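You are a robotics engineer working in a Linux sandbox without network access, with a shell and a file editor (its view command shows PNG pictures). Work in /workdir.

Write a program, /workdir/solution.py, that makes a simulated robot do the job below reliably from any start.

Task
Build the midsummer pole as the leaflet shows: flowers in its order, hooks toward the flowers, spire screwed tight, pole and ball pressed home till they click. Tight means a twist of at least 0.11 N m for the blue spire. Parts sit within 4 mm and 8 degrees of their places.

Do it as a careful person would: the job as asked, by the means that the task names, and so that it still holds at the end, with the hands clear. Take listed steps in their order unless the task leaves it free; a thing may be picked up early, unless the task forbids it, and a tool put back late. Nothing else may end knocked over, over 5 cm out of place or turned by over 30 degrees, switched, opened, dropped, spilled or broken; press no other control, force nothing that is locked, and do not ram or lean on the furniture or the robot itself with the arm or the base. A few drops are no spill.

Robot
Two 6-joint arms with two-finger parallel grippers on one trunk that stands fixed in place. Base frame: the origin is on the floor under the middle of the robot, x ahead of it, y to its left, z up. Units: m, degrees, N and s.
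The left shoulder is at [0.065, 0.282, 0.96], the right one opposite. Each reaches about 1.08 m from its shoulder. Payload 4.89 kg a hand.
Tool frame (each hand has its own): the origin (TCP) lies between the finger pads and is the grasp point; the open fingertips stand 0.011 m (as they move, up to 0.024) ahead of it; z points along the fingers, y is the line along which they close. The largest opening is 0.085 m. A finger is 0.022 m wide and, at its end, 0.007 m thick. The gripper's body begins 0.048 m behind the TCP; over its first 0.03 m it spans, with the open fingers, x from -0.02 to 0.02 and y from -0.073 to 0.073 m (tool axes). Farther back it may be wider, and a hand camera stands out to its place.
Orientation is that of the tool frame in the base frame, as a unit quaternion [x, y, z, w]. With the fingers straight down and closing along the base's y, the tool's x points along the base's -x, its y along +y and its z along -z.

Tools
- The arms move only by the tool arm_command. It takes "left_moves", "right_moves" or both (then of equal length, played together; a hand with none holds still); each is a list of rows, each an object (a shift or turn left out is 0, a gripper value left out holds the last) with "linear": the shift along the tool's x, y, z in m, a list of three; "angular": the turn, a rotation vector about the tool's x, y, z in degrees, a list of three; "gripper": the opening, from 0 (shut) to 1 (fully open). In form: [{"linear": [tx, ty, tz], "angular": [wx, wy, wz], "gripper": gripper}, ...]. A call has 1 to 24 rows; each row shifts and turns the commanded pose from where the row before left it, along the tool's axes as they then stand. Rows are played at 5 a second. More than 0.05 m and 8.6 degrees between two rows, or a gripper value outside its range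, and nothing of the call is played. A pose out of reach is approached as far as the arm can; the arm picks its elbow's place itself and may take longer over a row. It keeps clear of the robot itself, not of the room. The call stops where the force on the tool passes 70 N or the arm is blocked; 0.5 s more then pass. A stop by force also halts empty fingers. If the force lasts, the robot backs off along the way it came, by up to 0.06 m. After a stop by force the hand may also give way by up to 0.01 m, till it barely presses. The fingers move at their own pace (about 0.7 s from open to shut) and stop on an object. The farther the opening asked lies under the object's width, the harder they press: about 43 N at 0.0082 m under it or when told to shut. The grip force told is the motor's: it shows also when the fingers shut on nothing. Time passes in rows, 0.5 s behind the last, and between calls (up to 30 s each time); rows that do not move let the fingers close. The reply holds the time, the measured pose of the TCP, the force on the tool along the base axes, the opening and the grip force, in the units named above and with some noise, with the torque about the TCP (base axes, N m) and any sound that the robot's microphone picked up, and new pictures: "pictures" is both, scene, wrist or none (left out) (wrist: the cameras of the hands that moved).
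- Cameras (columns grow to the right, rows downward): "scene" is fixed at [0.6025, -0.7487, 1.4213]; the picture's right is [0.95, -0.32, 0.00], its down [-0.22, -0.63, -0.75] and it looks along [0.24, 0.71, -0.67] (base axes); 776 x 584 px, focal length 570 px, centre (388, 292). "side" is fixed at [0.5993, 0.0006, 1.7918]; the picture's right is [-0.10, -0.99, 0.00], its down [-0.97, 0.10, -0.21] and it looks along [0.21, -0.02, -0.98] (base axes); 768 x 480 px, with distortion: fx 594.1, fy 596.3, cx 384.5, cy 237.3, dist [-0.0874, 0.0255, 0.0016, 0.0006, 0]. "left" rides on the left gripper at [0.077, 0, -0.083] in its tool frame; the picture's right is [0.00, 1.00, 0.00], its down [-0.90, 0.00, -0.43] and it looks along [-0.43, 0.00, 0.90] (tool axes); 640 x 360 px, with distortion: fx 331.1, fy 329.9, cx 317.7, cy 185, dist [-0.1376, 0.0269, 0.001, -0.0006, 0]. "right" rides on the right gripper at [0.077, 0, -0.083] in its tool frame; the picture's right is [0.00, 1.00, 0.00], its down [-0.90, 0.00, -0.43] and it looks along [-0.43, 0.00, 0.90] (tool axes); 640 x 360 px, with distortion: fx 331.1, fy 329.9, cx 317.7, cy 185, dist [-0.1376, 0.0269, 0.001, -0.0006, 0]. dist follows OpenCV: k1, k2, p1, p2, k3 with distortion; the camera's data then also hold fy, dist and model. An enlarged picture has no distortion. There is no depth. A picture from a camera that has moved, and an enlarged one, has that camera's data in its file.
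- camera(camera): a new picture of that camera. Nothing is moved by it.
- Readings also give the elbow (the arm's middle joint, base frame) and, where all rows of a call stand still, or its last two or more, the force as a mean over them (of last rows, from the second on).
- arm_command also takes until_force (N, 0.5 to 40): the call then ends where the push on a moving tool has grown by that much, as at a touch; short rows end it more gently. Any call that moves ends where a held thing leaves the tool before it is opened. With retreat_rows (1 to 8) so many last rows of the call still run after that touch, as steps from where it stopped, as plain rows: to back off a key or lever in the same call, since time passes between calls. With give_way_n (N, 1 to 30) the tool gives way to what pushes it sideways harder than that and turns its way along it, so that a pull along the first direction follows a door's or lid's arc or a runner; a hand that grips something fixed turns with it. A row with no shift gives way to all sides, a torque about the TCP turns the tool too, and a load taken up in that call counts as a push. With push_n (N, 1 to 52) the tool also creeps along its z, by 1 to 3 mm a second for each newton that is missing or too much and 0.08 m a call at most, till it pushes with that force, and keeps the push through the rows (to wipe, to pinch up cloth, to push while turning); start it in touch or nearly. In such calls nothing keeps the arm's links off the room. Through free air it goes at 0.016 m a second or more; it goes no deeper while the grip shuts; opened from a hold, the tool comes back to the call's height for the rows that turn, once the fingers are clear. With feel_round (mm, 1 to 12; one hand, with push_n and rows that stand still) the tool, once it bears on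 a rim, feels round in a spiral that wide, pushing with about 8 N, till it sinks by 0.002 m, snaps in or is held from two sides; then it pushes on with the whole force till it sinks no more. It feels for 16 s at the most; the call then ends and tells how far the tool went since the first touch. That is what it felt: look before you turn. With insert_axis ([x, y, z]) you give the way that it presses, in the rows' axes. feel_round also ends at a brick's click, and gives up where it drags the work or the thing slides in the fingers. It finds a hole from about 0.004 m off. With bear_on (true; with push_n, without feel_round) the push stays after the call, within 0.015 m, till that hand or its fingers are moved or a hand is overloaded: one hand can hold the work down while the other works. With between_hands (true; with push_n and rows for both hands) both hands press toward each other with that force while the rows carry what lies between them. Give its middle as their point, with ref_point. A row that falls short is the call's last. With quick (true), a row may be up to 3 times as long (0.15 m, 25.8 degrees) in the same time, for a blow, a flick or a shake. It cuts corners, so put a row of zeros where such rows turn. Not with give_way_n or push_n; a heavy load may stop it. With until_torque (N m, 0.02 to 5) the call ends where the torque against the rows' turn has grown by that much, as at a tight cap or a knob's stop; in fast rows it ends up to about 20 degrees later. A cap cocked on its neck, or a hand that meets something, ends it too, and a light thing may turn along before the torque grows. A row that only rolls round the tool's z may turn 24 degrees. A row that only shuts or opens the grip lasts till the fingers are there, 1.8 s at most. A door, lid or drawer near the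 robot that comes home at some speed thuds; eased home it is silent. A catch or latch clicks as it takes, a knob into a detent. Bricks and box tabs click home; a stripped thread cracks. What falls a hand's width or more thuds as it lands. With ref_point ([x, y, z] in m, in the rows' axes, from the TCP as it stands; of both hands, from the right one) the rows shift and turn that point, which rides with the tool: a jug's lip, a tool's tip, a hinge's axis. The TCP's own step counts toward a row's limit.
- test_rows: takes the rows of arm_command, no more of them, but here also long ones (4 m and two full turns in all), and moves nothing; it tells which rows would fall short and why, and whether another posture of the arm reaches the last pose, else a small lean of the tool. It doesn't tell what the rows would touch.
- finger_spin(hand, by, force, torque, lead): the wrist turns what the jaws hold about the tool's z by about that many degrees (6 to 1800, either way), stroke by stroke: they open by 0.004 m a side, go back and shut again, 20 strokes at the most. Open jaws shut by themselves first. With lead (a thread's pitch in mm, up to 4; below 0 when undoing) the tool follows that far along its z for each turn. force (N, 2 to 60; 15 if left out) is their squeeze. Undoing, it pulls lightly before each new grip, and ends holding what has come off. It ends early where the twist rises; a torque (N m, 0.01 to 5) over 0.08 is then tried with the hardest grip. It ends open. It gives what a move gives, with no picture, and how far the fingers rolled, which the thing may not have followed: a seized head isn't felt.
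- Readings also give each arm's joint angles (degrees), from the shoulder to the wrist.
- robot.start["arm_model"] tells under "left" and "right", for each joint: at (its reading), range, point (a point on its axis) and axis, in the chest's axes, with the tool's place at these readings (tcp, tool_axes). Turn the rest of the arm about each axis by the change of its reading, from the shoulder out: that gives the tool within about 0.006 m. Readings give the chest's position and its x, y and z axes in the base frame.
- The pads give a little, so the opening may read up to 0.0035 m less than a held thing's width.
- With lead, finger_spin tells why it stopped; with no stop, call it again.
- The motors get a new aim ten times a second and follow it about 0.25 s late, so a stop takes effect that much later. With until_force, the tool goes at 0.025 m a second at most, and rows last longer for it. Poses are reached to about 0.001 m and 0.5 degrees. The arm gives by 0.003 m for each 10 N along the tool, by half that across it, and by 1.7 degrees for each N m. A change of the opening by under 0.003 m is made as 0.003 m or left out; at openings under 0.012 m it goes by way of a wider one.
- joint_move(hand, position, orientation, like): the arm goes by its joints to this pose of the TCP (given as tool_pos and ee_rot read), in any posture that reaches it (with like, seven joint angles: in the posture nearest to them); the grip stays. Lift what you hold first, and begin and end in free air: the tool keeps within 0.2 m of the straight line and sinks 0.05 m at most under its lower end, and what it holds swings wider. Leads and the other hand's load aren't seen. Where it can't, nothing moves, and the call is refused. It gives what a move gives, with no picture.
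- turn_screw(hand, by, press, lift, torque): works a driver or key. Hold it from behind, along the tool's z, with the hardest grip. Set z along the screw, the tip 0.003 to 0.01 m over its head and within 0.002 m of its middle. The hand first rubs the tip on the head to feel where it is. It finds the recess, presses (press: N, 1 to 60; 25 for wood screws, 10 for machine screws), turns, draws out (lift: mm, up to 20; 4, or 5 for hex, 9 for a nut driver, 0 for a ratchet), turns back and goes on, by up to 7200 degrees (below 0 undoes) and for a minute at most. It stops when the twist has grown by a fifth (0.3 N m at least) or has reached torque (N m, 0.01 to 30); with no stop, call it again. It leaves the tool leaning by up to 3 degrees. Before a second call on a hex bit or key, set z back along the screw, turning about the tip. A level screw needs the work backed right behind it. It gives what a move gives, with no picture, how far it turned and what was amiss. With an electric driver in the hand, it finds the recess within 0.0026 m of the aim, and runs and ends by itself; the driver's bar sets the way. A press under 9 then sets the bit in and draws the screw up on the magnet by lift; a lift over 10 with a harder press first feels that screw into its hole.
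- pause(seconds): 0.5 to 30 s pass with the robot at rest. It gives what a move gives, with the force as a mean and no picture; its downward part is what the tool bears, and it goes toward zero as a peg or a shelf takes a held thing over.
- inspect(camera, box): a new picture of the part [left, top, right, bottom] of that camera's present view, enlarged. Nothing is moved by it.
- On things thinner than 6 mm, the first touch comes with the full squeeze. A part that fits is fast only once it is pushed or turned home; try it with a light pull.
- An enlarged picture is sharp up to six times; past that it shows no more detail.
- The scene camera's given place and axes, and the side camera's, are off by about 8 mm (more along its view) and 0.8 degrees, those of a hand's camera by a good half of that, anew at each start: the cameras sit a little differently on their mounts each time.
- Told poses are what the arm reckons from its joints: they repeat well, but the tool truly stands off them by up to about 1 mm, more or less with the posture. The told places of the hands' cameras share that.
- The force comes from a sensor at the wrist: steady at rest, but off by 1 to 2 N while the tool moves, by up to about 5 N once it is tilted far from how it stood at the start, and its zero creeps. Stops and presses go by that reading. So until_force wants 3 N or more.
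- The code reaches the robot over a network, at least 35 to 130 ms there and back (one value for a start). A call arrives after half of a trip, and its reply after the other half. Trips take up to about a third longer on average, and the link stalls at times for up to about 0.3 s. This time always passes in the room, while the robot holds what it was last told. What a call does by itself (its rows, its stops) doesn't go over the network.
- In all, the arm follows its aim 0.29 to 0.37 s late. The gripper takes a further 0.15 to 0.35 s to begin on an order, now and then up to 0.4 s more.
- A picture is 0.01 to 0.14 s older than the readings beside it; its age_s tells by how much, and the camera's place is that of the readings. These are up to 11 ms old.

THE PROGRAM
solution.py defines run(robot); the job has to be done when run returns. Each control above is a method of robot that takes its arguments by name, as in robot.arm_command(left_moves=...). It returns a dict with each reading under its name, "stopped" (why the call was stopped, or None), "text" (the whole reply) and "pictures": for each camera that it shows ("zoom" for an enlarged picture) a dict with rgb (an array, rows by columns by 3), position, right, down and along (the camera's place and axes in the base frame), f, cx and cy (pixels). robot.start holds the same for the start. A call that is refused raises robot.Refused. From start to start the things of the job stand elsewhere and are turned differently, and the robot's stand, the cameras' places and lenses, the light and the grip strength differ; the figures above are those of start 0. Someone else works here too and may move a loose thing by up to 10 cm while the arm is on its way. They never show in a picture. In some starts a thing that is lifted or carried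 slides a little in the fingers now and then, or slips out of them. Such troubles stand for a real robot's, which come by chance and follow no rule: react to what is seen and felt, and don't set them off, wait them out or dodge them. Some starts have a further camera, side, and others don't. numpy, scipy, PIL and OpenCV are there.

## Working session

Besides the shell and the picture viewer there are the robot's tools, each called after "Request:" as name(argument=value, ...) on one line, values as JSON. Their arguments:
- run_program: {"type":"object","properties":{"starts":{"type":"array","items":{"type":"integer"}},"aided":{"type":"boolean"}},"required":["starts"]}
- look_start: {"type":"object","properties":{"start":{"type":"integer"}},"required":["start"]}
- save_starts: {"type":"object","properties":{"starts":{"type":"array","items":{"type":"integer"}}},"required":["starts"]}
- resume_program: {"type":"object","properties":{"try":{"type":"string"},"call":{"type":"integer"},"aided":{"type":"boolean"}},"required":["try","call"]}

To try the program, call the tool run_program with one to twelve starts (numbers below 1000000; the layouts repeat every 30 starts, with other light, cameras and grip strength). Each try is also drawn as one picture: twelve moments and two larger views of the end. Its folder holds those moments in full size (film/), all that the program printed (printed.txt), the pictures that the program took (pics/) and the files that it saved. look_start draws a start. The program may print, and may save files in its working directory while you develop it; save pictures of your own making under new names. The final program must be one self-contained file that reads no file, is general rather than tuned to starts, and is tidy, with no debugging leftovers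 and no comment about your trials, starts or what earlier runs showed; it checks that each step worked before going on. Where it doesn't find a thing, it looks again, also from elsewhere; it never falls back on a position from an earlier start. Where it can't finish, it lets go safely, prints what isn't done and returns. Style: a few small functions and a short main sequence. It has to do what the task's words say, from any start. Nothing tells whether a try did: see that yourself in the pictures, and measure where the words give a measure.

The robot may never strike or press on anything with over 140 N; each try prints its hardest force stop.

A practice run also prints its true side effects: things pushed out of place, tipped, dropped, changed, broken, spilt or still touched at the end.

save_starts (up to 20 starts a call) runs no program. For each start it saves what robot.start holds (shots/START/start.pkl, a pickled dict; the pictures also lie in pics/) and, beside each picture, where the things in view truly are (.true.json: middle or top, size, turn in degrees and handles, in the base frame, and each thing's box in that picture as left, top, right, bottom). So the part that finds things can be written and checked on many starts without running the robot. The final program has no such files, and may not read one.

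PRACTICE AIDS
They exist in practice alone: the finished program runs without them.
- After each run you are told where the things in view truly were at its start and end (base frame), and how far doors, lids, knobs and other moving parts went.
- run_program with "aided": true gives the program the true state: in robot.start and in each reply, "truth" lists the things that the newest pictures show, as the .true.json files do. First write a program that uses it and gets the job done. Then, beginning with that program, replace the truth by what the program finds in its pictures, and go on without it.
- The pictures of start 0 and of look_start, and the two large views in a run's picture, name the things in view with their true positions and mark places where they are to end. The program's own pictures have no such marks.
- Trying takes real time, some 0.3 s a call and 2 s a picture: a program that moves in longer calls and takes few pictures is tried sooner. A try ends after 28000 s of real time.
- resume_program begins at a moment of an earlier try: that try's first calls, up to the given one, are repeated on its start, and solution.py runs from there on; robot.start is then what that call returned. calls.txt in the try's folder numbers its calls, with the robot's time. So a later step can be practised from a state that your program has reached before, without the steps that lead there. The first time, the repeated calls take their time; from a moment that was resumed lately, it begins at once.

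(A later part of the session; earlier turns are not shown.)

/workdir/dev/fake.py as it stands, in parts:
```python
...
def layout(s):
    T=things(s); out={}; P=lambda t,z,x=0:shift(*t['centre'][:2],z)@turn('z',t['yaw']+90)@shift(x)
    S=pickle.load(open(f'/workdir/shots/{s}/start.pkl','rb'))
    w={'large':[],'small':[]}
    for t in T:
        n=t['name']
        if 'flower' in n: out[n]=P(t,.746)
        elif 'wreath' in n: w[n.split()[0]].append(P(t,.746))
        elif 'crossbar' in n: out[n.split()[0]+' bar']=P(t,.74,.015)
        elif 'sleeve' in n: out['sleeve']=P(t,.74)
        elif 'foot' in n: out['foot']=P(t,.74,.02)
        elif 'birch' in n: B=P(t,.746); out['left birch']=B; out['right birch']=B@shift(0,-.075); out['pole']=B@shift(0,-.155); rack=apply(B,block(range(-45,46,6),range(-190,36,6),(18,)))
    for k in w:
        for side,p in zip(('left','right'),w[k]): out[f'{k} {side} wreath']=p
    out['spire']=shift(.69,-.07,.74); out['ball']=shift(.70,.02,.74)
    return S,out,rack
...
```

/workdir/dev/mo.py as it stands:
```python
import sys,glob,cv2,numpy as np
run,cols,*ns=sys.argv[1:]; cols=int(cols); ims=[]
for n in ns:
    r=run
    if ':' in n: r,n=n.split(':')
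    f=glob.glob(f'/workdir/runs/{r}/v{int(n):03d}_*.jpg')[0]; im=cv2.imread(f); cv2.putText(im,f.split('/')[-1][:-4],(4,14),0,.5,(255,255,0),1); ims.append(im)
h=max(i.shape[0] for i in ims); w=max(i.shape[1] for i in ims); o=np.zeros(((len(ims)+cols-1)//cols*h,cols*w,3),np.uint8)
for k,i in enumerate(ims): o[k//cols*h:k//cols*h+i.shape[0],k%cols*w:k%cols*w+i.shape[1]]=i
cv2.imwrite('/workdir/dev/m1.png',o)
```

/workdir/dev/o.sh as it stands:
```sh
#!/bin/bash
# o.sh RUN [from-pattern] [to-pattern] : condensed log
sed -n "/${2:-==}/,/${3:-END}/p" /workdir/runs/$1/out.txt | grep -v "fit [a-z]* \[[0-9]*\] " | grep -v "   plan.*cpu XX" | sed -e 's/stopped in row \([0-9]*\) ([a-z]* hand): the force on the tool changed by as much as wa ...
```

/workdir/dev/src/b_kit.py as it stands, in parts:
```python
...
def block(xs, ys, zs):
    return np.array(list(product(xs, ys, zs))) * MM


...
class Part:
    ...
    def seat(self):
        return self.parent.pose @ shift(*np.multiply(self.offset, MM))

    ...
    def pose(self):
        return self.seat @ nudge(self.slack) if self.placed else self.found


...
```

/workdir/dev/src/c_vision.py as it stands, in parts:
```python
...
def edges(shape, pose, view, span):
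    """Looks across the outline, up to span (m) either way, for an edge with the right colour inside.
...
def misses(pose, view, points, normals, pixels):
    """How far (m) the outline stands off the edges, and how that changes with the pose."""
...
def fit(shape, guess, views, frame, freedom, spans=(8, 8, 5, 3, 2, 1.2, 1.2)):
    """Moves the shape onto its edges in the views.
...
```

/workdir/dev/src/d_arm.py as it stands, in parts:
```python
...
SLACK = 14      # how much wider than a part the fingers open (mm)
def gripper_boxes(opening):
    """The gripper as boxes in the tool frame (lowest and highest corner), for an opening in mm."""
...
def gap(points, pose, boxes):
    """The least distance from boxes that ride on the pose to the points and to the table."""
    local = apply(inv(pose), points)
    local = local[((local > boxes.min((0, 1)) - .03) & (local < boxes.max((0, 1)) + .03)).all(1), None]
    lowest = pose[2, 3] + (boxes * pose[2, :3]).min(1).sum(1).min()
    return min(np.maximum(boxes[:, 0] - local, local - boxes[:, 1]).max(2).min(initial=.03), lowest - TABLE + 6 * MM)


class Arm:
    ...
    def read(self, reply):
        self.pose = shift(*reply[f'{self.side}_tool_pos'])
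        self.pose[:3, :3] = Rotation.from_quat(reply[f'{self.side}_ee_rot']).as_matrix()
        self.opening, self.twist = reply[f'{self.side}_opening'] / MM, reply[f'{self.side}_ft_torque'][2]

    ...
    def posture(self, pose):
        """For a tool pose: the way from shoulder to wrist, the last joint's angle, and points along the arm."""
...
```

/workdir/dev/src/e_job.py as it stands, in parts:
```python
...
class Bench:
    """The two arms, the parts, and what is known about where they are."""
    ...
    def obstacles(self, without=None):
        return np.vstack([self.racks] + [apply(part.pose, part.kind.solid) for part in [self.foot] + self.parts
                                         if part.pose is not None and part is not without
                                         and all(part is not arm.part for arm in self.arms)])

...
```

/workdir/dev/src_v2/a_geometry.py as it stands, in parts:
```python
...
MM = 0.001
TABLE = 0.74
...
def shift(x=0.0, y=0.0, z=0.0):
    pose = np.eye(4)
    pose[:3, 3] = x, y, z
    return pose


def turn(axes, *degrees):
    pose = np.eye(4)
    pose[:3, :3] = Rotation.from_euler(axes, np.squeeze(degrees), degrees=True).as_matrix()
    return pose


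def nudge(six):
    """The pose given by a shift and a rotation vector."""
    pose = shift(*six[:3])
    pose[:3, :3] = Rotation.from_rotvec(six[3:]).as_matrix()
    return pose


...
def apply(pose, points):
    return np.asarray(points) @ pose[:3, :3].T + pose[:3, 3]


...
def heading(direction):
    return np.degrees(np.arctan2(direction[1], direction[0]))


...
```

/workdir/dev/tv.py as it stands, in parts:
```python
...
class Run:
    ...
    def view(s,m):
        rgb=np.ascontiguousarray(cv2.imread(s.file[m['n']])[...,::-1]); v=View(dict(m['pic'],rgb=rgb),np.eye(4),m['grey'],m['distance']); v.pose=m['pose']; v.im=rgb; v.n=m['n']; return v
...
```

```bash
cd /workdir; dev/o.sh 025_start10 "== long bar" "== sleeve" | grep -v "^ fit" | cut -c1-190 | sed -n '9,40p'; dev/o.sh 025_start10 "== spire" "not in the hand" | grep -v "^ fit" | cut -c1-170 | grep -v twist_at | sed -n '8,22p'
```

```text
 198 t=354.0 r set_fingers<pick n=1 p=[ 737.6 -351.9 765.9] F=[-0.7 -0.7 1. ] Tz=-0.07 o=22.0
 199 t=355.3 r withdraw<pick n=3 p=[ 737.1 -351.8 810.8] F=[-0.5 -1. 0.3] Tz=-0.1 o=22.0
 200 t=358.8 r travel<align n=14 p=[ 869.3 -103.6 1039.4] F=[-0.8 -1.4 0.5] Tz=-0.12 o=22.0
 201 t=361.9 l travel<watch n=12 p=[ 729.2 9.5 1123.9] F=[ 0.5 0.3 -1.4] Tz=-0.12 o=36.0
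 measure vs seat [-31.9 -2.4 105.9] [-0. 2.2 -0.6] | vs guess [ 0.4 -1.3 -0.2] [-0.1 2. 0.2] held 0.74 [136 168]
 204 t=364.6 r lower<mount n=3 p=[ 900.3 -101.3 1023. ] F=[-0.6 -1. 0.9] Tz=-0.1 o=22.0
 205 t=368.3 r lower<mount n=24 p=[ 900.6 -101.6 1002.3] F=[ 0.8 -1.1 0.4] Tz=-0.1 o=22.0 FSTOP16
 206 t=381.0 r lower<mount n=3 p=[ 900.7 -101.6 938.3] F=[ 2.3 -0.6 2.6] Tz=-0.2 o=22.0
 207 t=382.3 r set_fingers<let_go n=1 p=[ 900. -101.6 937.3] F=[-0.5 -1.2 1.4] Tz=-0.08 o=32.0
 208 t=383.8 r let_go<mount n=4 p=[ 897.7 -144.3 979.5] F=[-1. -0.6 0.8] Tz=-0.14 o=32.0
 measure vs seat [-0.1 0.3 0.9] [ 0.3 1.5 -7.4] | vs guess [ 0.4 -0.1 0.9] [ 0.3 1.5 -8. ] free 0.66 [137 192]
! mishap: the long bar is not in its place
 plan right 83/45^ > 89/45^ cpu 0.0
 211 t=385.4 r travel<pick n=3 p=[ 893.7 -144.1 976.2] F=[-0.4 -1. 1. ] Tz=-0.07 o=36.0
 rest [212] [ 0.2 0.8 -0. ] [-0. -0. -0.1] 0.65 [176]
 plan right 83/45^ > 89/45^ cpu 0.0
 213 t=386.9 r pick<mount n=3 p=[ 893.7 -144.1 976.3] F=[-0.1 -0.8 1.1] Tz=-0.04 o=36.0
 214 t=390.4 r pick<mount n=4 p=[ 898.6 -101.8 934.7] F=[-0.8 -1.4 1.1] Tz=-0.11 o=36.0
 215 t=391.9 r set_fingers<pick n=1 p=[ 898.6 -101.6 934.6] F=[-1.4 -1.2 1.3] Tz=-0.11 o=22.4
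 216 t=396.9 r withdraw<pick n=5 p=[ 898.3 -101.5 1039.2] F=[-0.7 -0.8 0.1] Tz=-0.11 o=22.0
 217 t=399.2 r withdraw<pick n=3 p=[ 863.9 -101.3 1039.2] F=[-0.3 -0.9 1. ] Tz=-0.05 o=22.0
 218 t=400.5 r travel<align n=3 p=[ 867. -101.2 1039.6] F=[-0.7 -1.1 0.4] Tz=-0.12 o=22.0
 measure vs seat [-36.2 1.8 104.7] [-0.4 1. -0.5] | vs guess [ 0.1 -0.6 -1.7] [-0.6 0.8 0.2] held 0.76 [147 168]
 221 t=403.3 r lower<mount n=3 p=[ 901.7 -103.7 1023.1] F=[-0.8 -0.7 1. ] Tz=-0.13 o=22.0
 222 t=407.0 r lower<mount n=24 p=[ 902.9 -103.5 1005.1] F=[-0.7 0.2 1.3] Tz=-0.09 o=22.0 FSTOP15
 223 t=417.5 r lower<mount n=3 p=[ 902.3 -102.6 934.9] F=[-1.5 -0.4 7. ] Tz=-0.1 o=22.0 went: [-0.0005, 0.0012, -0.0699]
 224 t=419.2 r set_fingers<let_go n=1 p=[ 902.2 -102.6 934.8] F=[-0.9 -0.9 0.8] Tz=-0.13 o=32.0
 225 t=420.7 r let_go<mount n=4 p=[ 901.5 -145.2 974.7] F=[-0.4 -1.2 1. ] Tz=-0.09 o=32.0
 measure vs seat [ 0.3 -0.3 0.4] [0.1 1.6 0.3] | vs guess [-0.6 0.1 0.4] [0.1 1.6 0.2] free 0.65 [130 206]
== sleeve after call 227 t=420.7
 267 t=499.0 r pick<mount n=3 p=[ 654.9 -137.5 819.2] F=[-1.1 -1.1 -0.2] Tz=0.05 o=40.8
 268 t=502.3 r pick<mount n=3 p=[ 685.4 -130.1 768.4] F=[-1. -0.6 -0.6] Tz=0.02 o=40.8
 269 t=503.6 r set_fingers<pick n=1 p=[ 685.4 -130.1 768.3] F=[-1.1 -0.7 -0.4] Tz=0.03 o=27.6
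 270 t=504.9 r withdraw<pick n=3 p=[ 685.6 -130. 813.7] F=[-0.4 -1.1 -1.2] Tz=0.06 o=27.6
 271 t=508.2 r travel<align n=13 p=[ 900.9 -79.1 1045.4] F=[-1. -0.8 1. ] Tz=-0.08 o=27.6
 272 t=511.8 l travel<watch n=14 p=[ 729. 10.3 1124.4] F=[ 0.3 0.6 -0.7] Tz=-0.12 o=36.0
 measure vs seat [-0.2 2.6 34.8] [-0.3 0.5 -0.1] | vs guess [0.9 0.6 0.1] [-0.1 0.6 0. ] held 0.58 [56 48]
 275 t=513.8 r lower<mount n=3 p=[ 900.7 -81.4 1025.5] F=[-0.2 -1.1 0.8] Tz=0.0 o=27.6
 276 t=516.6 r lower<mount n=12 p=[ 900.1 -81. 1013.4] F=[-0.4 1. 1.6] Tz=-0.07 o=27.6 FSTOP11
 277 t=520.1 l travel<screw n=14 p=[ 579.4 359.6 1059.7] F=[ 0.2 -0.1 0.2] Tz=-0.04 o=36.0
 278 t=521.4 r set_fingers<screw n=1 p=[ 900.1 -81.3 1013.3] F=[-0.2 -0.7 0.8] Tz=-0.02 o=36.8
 289 t=540.9 r set_fingers<screw n=1 p=[ 902.1 -82. 1011.6] F=[-2.1 -1. 0.8] Tz=-0.03 o=27.2
 298 t=556.5 r set_fingers<screw n=1 p=[ 898.4 -68.2 1011.3] F=[-0.2 -0.1 -1.5] Tz=0.05 o=37.2
 300 t=560.7 r set_fingers<screw n=1 p=[ 901.7 -81.3 1011.8] F=[ 2. -2.2 2. ] Tz=-0.06 o=27.6
 309 t=575.6 r set_fingers<screw n=1 p=[ 896.3 -68.8 1011.4] F=[-0.6 -0.4 -1.4] Tz=0.08 o=37.2
```

View /workdir/runs/025_start10/film.png

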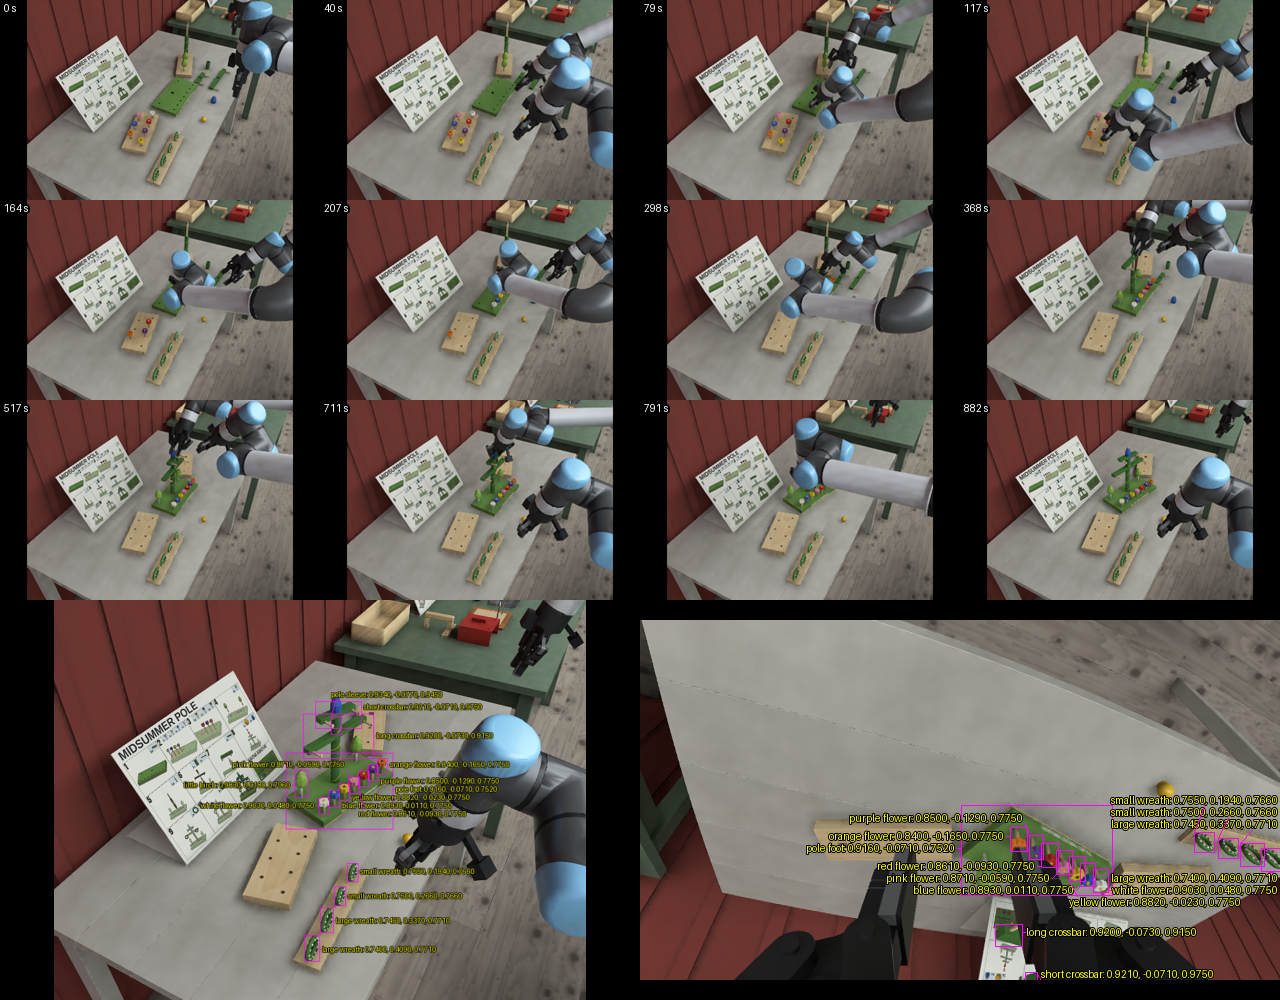

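```bash
cd /workdir; dev/o.sh 025_start10 "== spire" "not in the hand" | grep -v "^ fit" | sed -e 's/twist_at<screw//' -e 's/set_fingers<screw/SF/' | cut -c1-110 | tail -48 | awk 'NR%1==0' | grep -v "recognise" | awk '{$2="";print}' | awk 'NR<=48{printf "%s%s", $0, (NR%2?" || ":"\n")}'
```

```text
364  r SF n=1 p=[ 891.6 -68.3 1012.5] F=[-0.7 -0.7 -1.6] Tz=0.09 o=37.2 || 365  r n=11 p=[ 896. -80.9 1012.5] F=[ 1.7 -1. 1.4] Tz=-0.09 o=37.6
366  r SF n=1 p=[ 895.7 -80.9 1012.8] F=[ 2.3 -1.1 3.5] Tz=-0.08 o=27.6 || 367  r n=5 p=[ 894.5 -80.2 1012.6] F=[ 1.9 -0.5 1.7] Tz=-0.09 o=27.6
368  r n=5 p=[ 892. -79. 1012.9] F=[ 2.7 -1.7 2.3] Tz=-0.03 o=27.6 || 369  r n=5 p=[ 891.3 -77.6 1012.7] F=[ 1.8 -2. 1.2] Tz=-0.01 o=27.6
370  r n=5 p=[ 889.6 -75.9 1012.9] F=[ 1.6 -2. 1.3] Tz=0.03 o=27.6 || 371  r n=5 p=[ 889.1 -73.9 1012.8] F=[ 2.2 -2.5 1.8] Tz=0.08 o=27.6
372  r n=5 p=[ 889.2 -71.5 1012.6] F=[ 2.4 -2.9 2.2] Tz=0.03 o=27.2 || 373  r n=5 p=[ 889.5 -69.4 1012.6] F=[ 2. -1.3 0.5] Tz=0.04 o=27.2
374  r n=5 p=[ 890.5 -67.6 1013. ] F=[ 2.7 -1.9 0.2] Tz=0.04 o=27.2 || 375  r SF n=1 p=[ 889.7 -67.4 1011.9] F=[ 0.2 -0.3 -1.7] Tz=0.01 o=37.2
376  r n=11 p=[ 894.5 -80.2 1012.7] F=[ 1.5 -1.8 0.9] Tz=-0.08 o=37.6 || 377  r SF n=1 p=[ 894.9 -80.4 1013.1] F=[ 2.3 -1.4 2.3] Tz=-0.06 o=27.6
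378  r n=5 p=[ 892.9 -80. 1013. ] F=[ 2.5 -1.1 3.3] Tz=-0.01 o=27.6 || 379  r n=5 p=[ 891.4 -78.7 1012.8] F=[ 2.1 -1.6 2.5] Tz=-0.02 o=27.6
380  r n=5 p=[ 889.2 -77.4 1013.1] F=[ 2.1 -1. 1.3] Tz=0.0 o=27.6 || 381  r n=5 p=[ 888.4 -75.5 1012.9] F=[ 2.2 -0.8 1.7] Tz=0.03 o=27.6
382  r n=5 p=[ 888.1 -74. 1012.6] F=[ 2.6 -0.9 1. ] Tz=0.07 o=27.6 || 383  r n=5 p=[ 888.2 -71.6 1012.9] F=[ 2.4 -1.4 1.6] Tz=0.06 o=27.6
384  r n=5 p=[ 888.7 -69.4 1012.9] F=[ 1.8 -2.2 -0.9] Tz=0.06 o=27.6 || 385  r n=5 p=[ 889.6 -67.8 1012.7] F=[ 2.3 -1.3 -0.4] Tz=0.06 o=27.6
386  r SF n=1 p=[ 888.8 -67.6 1012. ] F=[ 0.1 -0.1 -1.7] Tz=0.03 o=36.8 || 387  r n=11 p=[ 894.2 -80.4 1012.9] F=[ 1.6 -0.9 1.2] Tz=-0.07 o=37.2
388  r SF n=1 p=[ 893.3 -80.3 1012.9] F=[ 1.7 -0.8 1.3] Tz=-0.08 o=27.6 || 389  r n=5 p=[ 891.9 -79.5 1012.5] F=[ 1.6 -0.9 0.5] Tz=-0.03 o=27.6
390  r n=5 p=[ 889.9 -78.6 1012.5] F=[ 1.4 -0.2 1.1] Tz=-0.02 o=27.6 || 391  r n=5 p=[ 888.9 -76.9 1012.2] F=[ 1.5 0.1 -0.2] Tz=-0.02 o=27.6
392  r n=5 p=[ 887.1 -74.7 1012.3] F=[ 1.9 0.7 -0.3] Tz=0.1 o=27.6 || 393  r n=5 p=[ 886.3 -72.8 1012.3] F=[ 1.6 2.6 -1. ] Tz=0.05 o=27.6
394  r n=5 p=[ 886.3 -70.4 1012.1] F=[ 1.4 1.4 -1.4] Tz=0.1 o=27.6 || 395  r n=5 p=[ 886.9 -68.8 1012.1] F=[ 1.4 1.7 -1.4] Tz=0.06 o=27.6
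396  r n=5 p=[ 889.1 -66.8 1012.1] F=[ 2.4 0.8 -1.7] Tz=0.05 o=27.6 || 397  r SF n=1 p=[ 888.5 -67.1 1013.2] F=[ 1.8 0.4 -1.5] Tz=0.08 o=37.2
398  r n=11 p=[ 892.8 -80. 1013.1] F=[ 1.3 -1.1 -0.2] Tz=-0.09 o=37.2 || 399  r SF n=1 p=[ 892.4 -80.8 1013.4] F=[ 2.3 -0.6 1.9] Tz=-0.07 o=27.6
400  r n=5 p=[ 890.9 -80. 1012.8] F=[ 1.8 -1.2 0.4] Tz=-0.01 o=27.6 || 401  r n=5 p=[ 889. -79.4 1011.8] F=[ 0.8 -4. 0.1] Tz=0.0 o=27.6
402  r n=5 p=[ 887.8 -77.5 1011.2] F=[ 0.6 -2.6 -0.7] Tz=0.01 o=27.6 || 403  r n=5 p=[ 886.6 -75.1 1010.9] F=[-0.2 -1.9 -0.3] Tz=0.04 o=27.6
404  r n=5 p=[ 885.4 -72.8 1012.5] F=[-0.3 -0.5 -2.2] Tz=0.02 o=27.6 || 405  r n=5 p=[ 885.3 -71.5 1012.8] F=[-0.5 -0.6 -2.1] Tz=0.06 o=27.6
406  r n=5 p=[ 886. -69.4 1012.4] F=[-0.3 -0.4 -2.3] Tz=0.02 o=27.6 || 407  r n=5 p=[ 887.2 -67.4 1013. ] F=[-0.1 0.1 -2.6] Tz=0.02 o=27.6
408  r SF n=1 p=[ 886.2 -66.8 1012.8] F=[ 0. -0.1 -1.7] Tz=0.02 o=36.8 || 409  r n=11 p=[ 890.5 -79.4 1014.4] F=[-3. -2.3 3. ] Tz=-0.11 o=36.8
410  r SF n=1 p=[ 890.8 -79.3 1012.4] F=[-0.2 -0.8 0.9] Tz=-0.04 o=0.0 || !  the spire is not in the hand
```

```bash
cd /workdir; for s in 8 9 10 11 12 13 14 15 16 17 18 19; do echo -n "$s: "; awk '/^==/{p=$2" "$3} /^    rest/{ if (p!="") {n=split($0,a,/[][]/); split(a[4],t," "); split(a[7],u," "); if (t[1]^2+t[2]^2>9 || u[1]<.55) printf "%s [%s] %s; ",p,a[4],u[1]} }' runs/025_start$s/out.txt; echo; done; dev/o.sh 025_start18 "== short bar" "measure vs" | grep -v "^ fit\|look n\|flower" | cut -c1-170 | head -30
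```

```text
8: white flower [0.4 0.5 0. ] 0.54; blue flower [-0.3  0.2 -0. ] 0.48; yellow flower [-0.3 -0.7  0. ] 0.46; pink flower [-0.1  0.3  0. ] 0.48; red flower [0.3 0.2 0. ] 0.52; purple flower [-0.1  0.7  0. ] 0.46; 
9: white flower [ 0.3 -0.2  0. ] 0.44; yellow flower [ 0.2 -0.4  0. ] 0.46; pink flower [-0.1  0.1  0. ] 0.52; red flower [ 0.3 -0.6  0. ] 0.51; purple flower [ 0.5 -0.1  0. ] 0.53; 
10: white flower [0.9 0.2 0. ] 0.42; blue flower [0.9 0.9 0. ] 0.48; yellow flower [1.1 1.  0. ] 0.46; pink flower [1.1 0.9 0. ] 0.49; red flower [0.4 0.7 0. ] 0.47; purple flower [1.4 1.  0. ] 0.43; orange flower [1.5 1.2 0. ] 0.50; 
11: white flower [0.9 0.5 0. ] 0.53; yellow flower [ 2.3 -0.9  0. ] 0.53; pink flower [ 0.2 -1.4  0. ] 0.51; red flower [ 0.8 -0.7  0. ] 0.52; purple flower [ 1.4 -2.3  0. ] 0.50; orange flower [ 1.1 -3.8  0. ] 0.56; 
12: white flower [ 1.1 -0.1  0. ] 0.47; blue flower [ 1.1 -0.   0. ] 0.49; yellow flower [1.1 0.2 0. ] 0.49; pink flower [1.1 0.  0. ] 0.52; red flower [ 0.6 -0.   0. ] 0.48; purple flower [0.9 0.9 0. ] 0.47; orange flower [1.7 0.7 0. ] 0.52; 
13: white flower [1.6 0.1 0. ] 0.50; pink flower [ 0.5 -0.3  0. ] 0.54; purple flower [ 1.3 -0.4  0. ] 0.51; long bar [-1.5 -6.8  0. ] 0.29; 
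14: white flower [ 1.2 -0.1  0. ] 0.51; blue flower [ 0.3 -0.1  0. ] 0.49; yellow flower [ 1.3 -0.1  0. ] 0.50; pink flower [ 0.6 -0.3  0. ] 0.47; red flower [ 0.8 -0.1  0. ] 0.51; purple flower [ 0.9 -0.1  0. ] 0.50; 
15: pink flower [-0.   1.7  0. ] 0.50; pink flower [0.6 0.3 0. ] 0.53; purple flower [0.2 2.6 0. ] 0.47; orange flower [-0.4  3.4  0. ] 0.61; long bar [ 2.  -2.6  0. ] 0.84; 
16: white flower [0.2 0.2 0. ] 0.48; yellow flower [ 0.4 -0.2  0. ] 0.47; pink flower [-0.1 -0.2  0. ] 0.46; red flower [ 0.6 -0.3  0. ] 0.46; purple flower [ 0.6 -0.3  0. ] 0.48; orange flower [ 0.9 -0.2  0. ] 0.51; 
17: white flower [-0.1  0.3  0. ] 0.44; blue flower [ 0.1 -0.2  0. ] 0.49; yellow flower [ 0.8 -1.   0. ] 0.52; pink flower [-0.3 -0.4  0. ] 0.53; red flower [ 0.  -0.5  0. ] 0.50; purple flower [ 0.5 -0.9  0. ] 0.47; orange flower [ 0.4 -0.9  0. ] 0.53; 
18: white flower [ 0.4 -0.1  0. ] 0.51; blue flower [ 1.  -0.1  0. ] 0.53; blue flower [-0.2 -0.6  0. ] 0.49; pink flower [ 0.3 -0.1  0. ] 0.52; red flower [ 0.6 -0.3  0. ] 0.53; 
19: blue flower [ 0.8 -1.2 -0. ] 0.53; yellow flower [ 1.4 -0.8  0. ] 0.46; pink flower [ 0.5 -1.2  0. ] 0.51; red flower [ 0.9 -1.9  0. ] 0.47; purple flower [ 0.6 -3.4  0. ] 0.51; 
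== short bar after call 230 t=429.3
 plan right 86/45^ > 95/45^ cpu 0.1
 231 t=435.3 r travel<pick n=24 p=[ 808.1 -345. 856.1] F=[0.2 1.4 1. ] Tz=0.02 o=36.5
 232 t=437.1 r travel<pick n=5 p=[ 806.7 -361.2 808. ] F=[-0.2 2.4 1.3] Tz=-0.04 o=36.5
 rest [233] [-1.2 1.5 -0. ] [-0. -0. -0.] 0.86 [191]
 plan right 86/45^ > 95/45^ cpu 0.1
 234 t=438.6 r pick<mount n=3 p=[ 806.4 -360.2 807.2] F=[-0.1 2.3 1.2] Tz=-0.02 o=36.5
 235 t=441.8 r pick<mount n=3 p=[ 808.6 -318.2 765.1] F=[-0.3 1.9 1. ] Tz=-0.06 o=36.5
 236 t=443.3 r set_fingers<pick n=1 p=[ 808.6 -318.1 765.2] F=[-0.1 2.2 1. ] Tz=-0.04 o=0.0
! mishap: the short bar is not in the hand
 237 t=444.9 r set_fingers<let_go n=1 p=[ 808.6 -318.1 765.3] F=[0.1 2. 1.2] Tz=-0.02 o=32.0
 238 t=446.4 r let_go n=4 p=[ 806.5 -360.5 808.1] F=[0.1 2.8 0.6] Tz=-0.03 o=32.0
 recognise short bar [ 714. -268.5 740. ] -8 up 1.00 [70, 46, 37, 34]
 recognise spire [ 726.8 -190.7 740. ] -0 up 1.00 [77]
 recognise ball [717.7 -13.4 740. ] 0 up 1.00 [90]
 recognise large left wreath [670.3 367.5 746. ] 3 up 1.00 [73, 69, 56, 55]
 recognise large right wreath [676.2 296.1 746. ] 4 up 1.00 [73, 69, 56, 55]
 recognise small left wreath [687.9 152.7 746. ] 3 up 1.00 [81, 75, 61, 59]
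 recognise small right wreath [682. 224.3 746. ] 3 up 1.00 [81, 75, 61, 59]
 plan right 82/45^ > 95/45^ cpu 0.0
 252 t=476.7 r travel<pick n=22 p=[ 703.8 -340.5 807.6] F=[0. 2.6 0.8] Tz=-0.03 o=36.0
 rest [253] [-1.2 1.4 -0. ] [-0. -0. -0.6] 0.80 [194]
 plan right 82/45^ > 95/45^ cpu 0.0
 254 t=478.2 r pick<mount n=3 p=[ 701.9 -340.4 807.6] F=[0. 2.8 0.5] Tz=-0.05 o=36.0
 255 t=481.5 r pick<mount n=4 p=[ 708.1 -297.5 765.4] F=[-0.1 2.1 0.6] Tz=-0.04 o=36.0
 256 t=483.0 r set_fingers<pick n=1 p=[ 708.1 -297.6 765.5] F=[0.2 2.5 0.9] Tz=-0.03 o=22.0
 257 t=484.3 r withdraw<pick n=3 p=[ 708. -297.7 809.6] F=[ 0.2 2.8 -0.4] Tz=-0.03 o=22.0
 258 t=487.7 r travel<align n=13 p=[ 836.9 -82.6 1040.3] F=[0. 2.2 0.4] Tz=0.0 o=22.0
 259 t=491.0 l travel<watch n=13 p=[ 697.4 31. 1124.5] F=[ 2. 1.1 -2.8] Tz=-0.13 o=35.5
 measure vs seat [-37.2 -3.6 48.2] [ 0.3 -0.4 -1.2] | vs guess [-0.4 -1.1 1.1] [ 0.3 -0.3 -0.4] held 0.67 [150 152]
```

```bash
cd /workdir/dev; cat > t10.py <<'E'
exec(open('/workdir/dev/tv.py').read())
class FR:
    def __init__(s,S): s.start=S
def bench_of(run,k=-1):
    d=f'/workdir/runs/{run}'; B=Bench(FR(pickle.load(open(d+'/start.pkl','rb')))); S=pickle.load(open(sorted(glob.glob(d+'/state*.pkl'))[k],'rb')); B.racks=S['racks']
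    for p in [B.foot]+B.parts: p.found,p.placed,p.slack=S['parts'][p.name]
    return B
if __name__=='__main__':
  for run in sys.argv[1:]:
    B=bench_of(run); p=B.parts[12]; K=p.kind; boxes=gripper_boxes(K.width+SLACK); print(run,p.pose[:3,3],p.seat[:3,3])
    for arm in B.arms:
        o=[]
        for rank,g in K.grips:
            a,b=p.pose@g,p.seat@g; c=shift(z=.029)@b
            if max(arm.posture(a)[0],arm.posture(c)[0])<.86: o.append(f"y{g[1,3]*1000:.0f} t{np.degrees(np.arcsin(g[1,2])):.0f}: {arm.posture(a)[0]:.3f} g{gap(B.obstacles(),a,boxes)*1000:.0f} > {arm.posture(c)[0]:.3f} g{gap(B.obstacles(without=p),b,boxes)*1000:.0f}")
        print(' ',arm.side,' | '.join(o))
E
OMP_NUM_THREADS=1 python t10.py 025_start8 025_start12 025_start16
```

```text
025_start8 [ 0.84 -0.27  0.74] [ 0.91 -0.05  0.97]
  left y31 t-45: 0.797 g-11 > 0.826 g11 | y34 t-55: 0.790 g-26 > 0.812 g11 | y28 t-35: 0.814 g-22 > 0.842 g10 | y46 t-45: 0.786 g-12 > 0.824 g17 | y49 t-55: 0.779 g-26 > 0.810 g17 | y43 t-35: 0.803 g-22 > 0.839 g13
  right y-31 t45: 0.719 g-4 > 0.773 g11 | y-34 t55: 0.734 g-5 > 0.756 g11 | y-28 t35: 0.707 g-3 > 0.792 g10 | y-46 t45: 0.723 g-6 > 0.769 g17 | y-49 t55: 0.740 g-6 > 0.753 g17 | y-43 t35: 0.711 g-5 > 0.788 g13
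025_start12 [ 0.91 -0.28  0.74] [ 0.91 -0.05  0.97]
  left 
  right y-31 t45: 0.734 g7 > 0.822 g11 | y-34 t55: 0.739 g5 > 0.814 g11 | y-28 t35: 0.732 g6 > 0.831 g10 | y-46 t45: 0.735 g-2 > 0.821 g17 | y-49 t55: 0.740 g-2 > 0.814 g17 | y-43 t35: 0.732 g-2 > 0.830 g13
025_start16 [ 0.88 -0.3   0.74] [ 0.88 -0.05  0.97]
  left y34 t-55: 0.856 g-50 > 0.763 g11 | y46 t-45: 0.854 g-50 > 0.776 g17 | y49 t-55: 0.847 g-50 > 0.759 g17
  right y-31 t45: 0.723 g-4 > 0.767 g11 | y-34 t55: 0.733 g-4 > 0.754 g11 | y-28 t35: 0.717 g-4 > 0.782 g10 | y-46 t45: 0.726 g-4 > 0.766 g17 | y-49 t55: 0.737 g-4 > 0.753 g17 | y-43 t35: 0.719 g-4 > 0.780 g13
```

```bash
cd /workdir; python dev/mo.py 025_start14 2 233 235 237 025_start17:236
```

```text
(no output)
```

View /workdir/dev/m1.png

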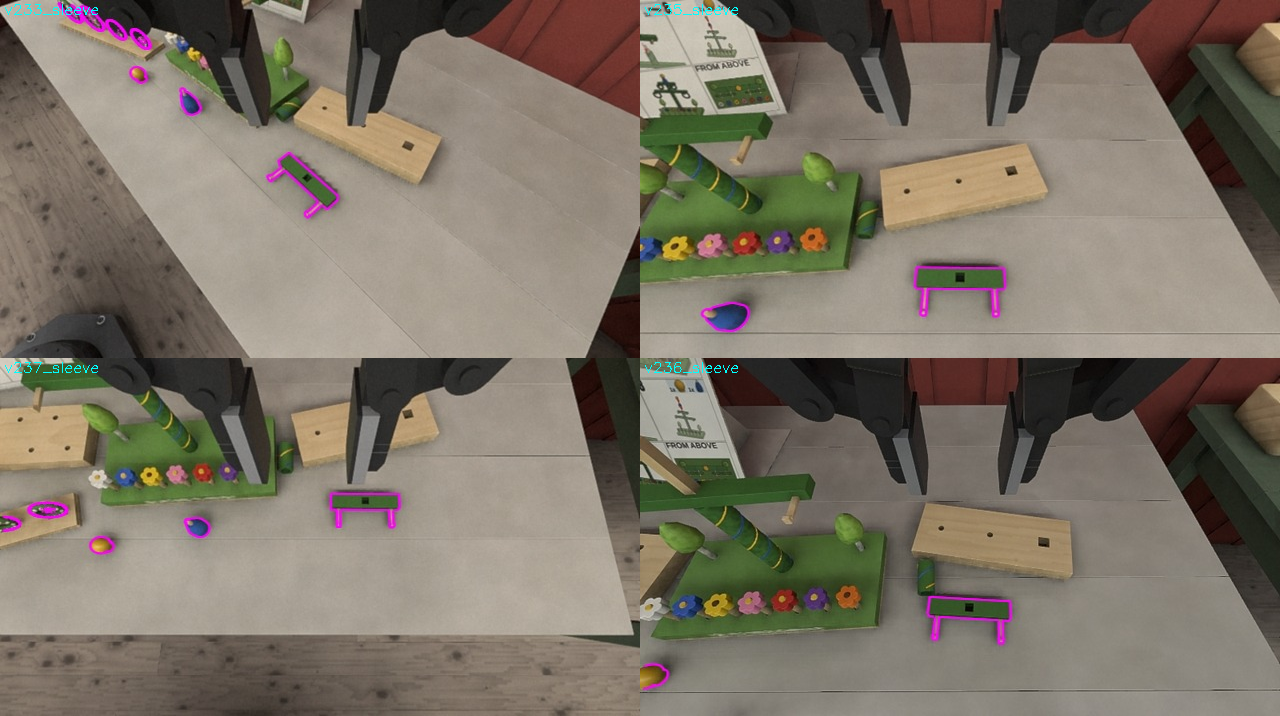

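```bash
cd /workdir/dev; cat > t11.py <<'E'
exec(open('/workdir/dev/tv.py').read())
for name in sys.argv[1:]:
    R=Run(name); r=[q for q in R.rec if q['what']=='search'][0]; V=[R.view(m) for m in r['views']]; P=dict(zip(r['name'],r['pose']))
    for what,keys,dims in (('birch',('left birch','right birch','pole'),(45,110,24)),('flower',[k for k in P if 'flower' in k],(55,120,24)),('wreath',[k for k in P if 'wreath' in k],(25,145,10))):
        pts=np.array([P[k][:2,3] for k in keys]); c=pts.mean(0); d=np.linalg.svd(pts-c)[2][0]; pose=shift(*c,TABLE)@turn('z',(heading(d))%180-90)
        dims=np.array(dims,float); sh=lambda d:[('wood',block((-d[0],d[0]),(-d[1],d[1]),(0,d[2])))]
        for span in (14,14,10,6,4,3,2,2):
            F=[edges(sh(dims),pose,v,span*MM) for v in V]
            def err(x):
                Q=pose@nudge(np.r_[x[0]*MM,x[1]*MM,0,0,0,x[2]/100]); return np.concatenate([misses(Q,v,f[0]*(1+x[3:]/dims),f[1],f[2])[0] for v,f in zip(V,F)])/MM
            x=least_squares(err,np.zeros(6),loss='cauchy',f_scale=span/4).x; pose=pose@nudge(np.r_[x[0]*MM,x[1]*MM,0,0,0,x[2]/100]); dims+=x[3:]
        m=fit(sh(dims),pose,V,pose,(1,1,0,0,0,1))
        print(name,what,dims,'%.2f'%m.share,np.round(apply(inv(pose),np.c_[pts,pts[:,0]*0])[:4,:2]*1000).tolist())
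E
OMP_NUM_THREADS=1 python t11.py 025_start8 025_start9 025_start14 025_start16
```

```text
025_start8 birch [ 44.22 114.59  24.43] 0.80 [[-1.0, 79.0], [-1.0, 4.0], [-0.0, -76.0]]
025_start8 flower [ 52.35 115.97  20.97] 0.73 [[-30.0, -88.0], [28.0, -0.0], [-30.0, 87.0], [28.0, -58.0]]
025_start8 wreath [ 27.92 135.5   13.02] 0.72 [[0.0, 37.0], [1.0, 107.0], [0.0, -37.0], [0.0, -109.0]]
025_start9 birch [ 44.14 114.64  24.29] 0.79 [[-1.0, 5.0], [-1.0, 80.0], [-0.0, -75.0]]
025_start9 flower [ 51.17 114.64  24.67] 0.82 [[-29.0, -87.0], [29.0, 0.0], [-29.0, 88.0], [29.0, -58.0]]
025_start9 wreath [ 27.79 133.56  12.42] 0.69 [[0.0, 108.0], [0.0, 35.0], [0.0, -108.0], [0.0, -36.0]]
025_start14 birch [ 44.55 114.99  23.76] 0.81 [[-1.0, 5.0], [-1.0, 80.0], [-0.0, -75.0]]
025_start14 flower [ 51.29 114.68  24.02] 0.81 [[-30.0, -87.0], [29.0, 0.0], [-29.0, 87.0], [29.0, -58.0]]
025_start14 wreath [ 27.5  134.99  10.36] 0.77 [[-0.0, 108.0], [-0.0, 36.0], [-0.0, -108.0], [-0.0, -36.0]]
025_start16 birch [ 44.25 114.81  24.31] 0.79 [[-1.0, 80.0], [-2.0, 5.0], [-1.0, -75.0]]
025_start16 flower [ 51.15 114.59  24.75] 0.81 [[-30.0, -87.0], [29.0, -0.0], [-29.0, 87.0], [29.0, -58.0]]
025_start16 wreath [ 27.68 135.03   9.51] 0.80 [[-1.0, 107.0], [-1.0, 36.0], [-0.0, -108.0], [-1.0, -36.0]]
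```

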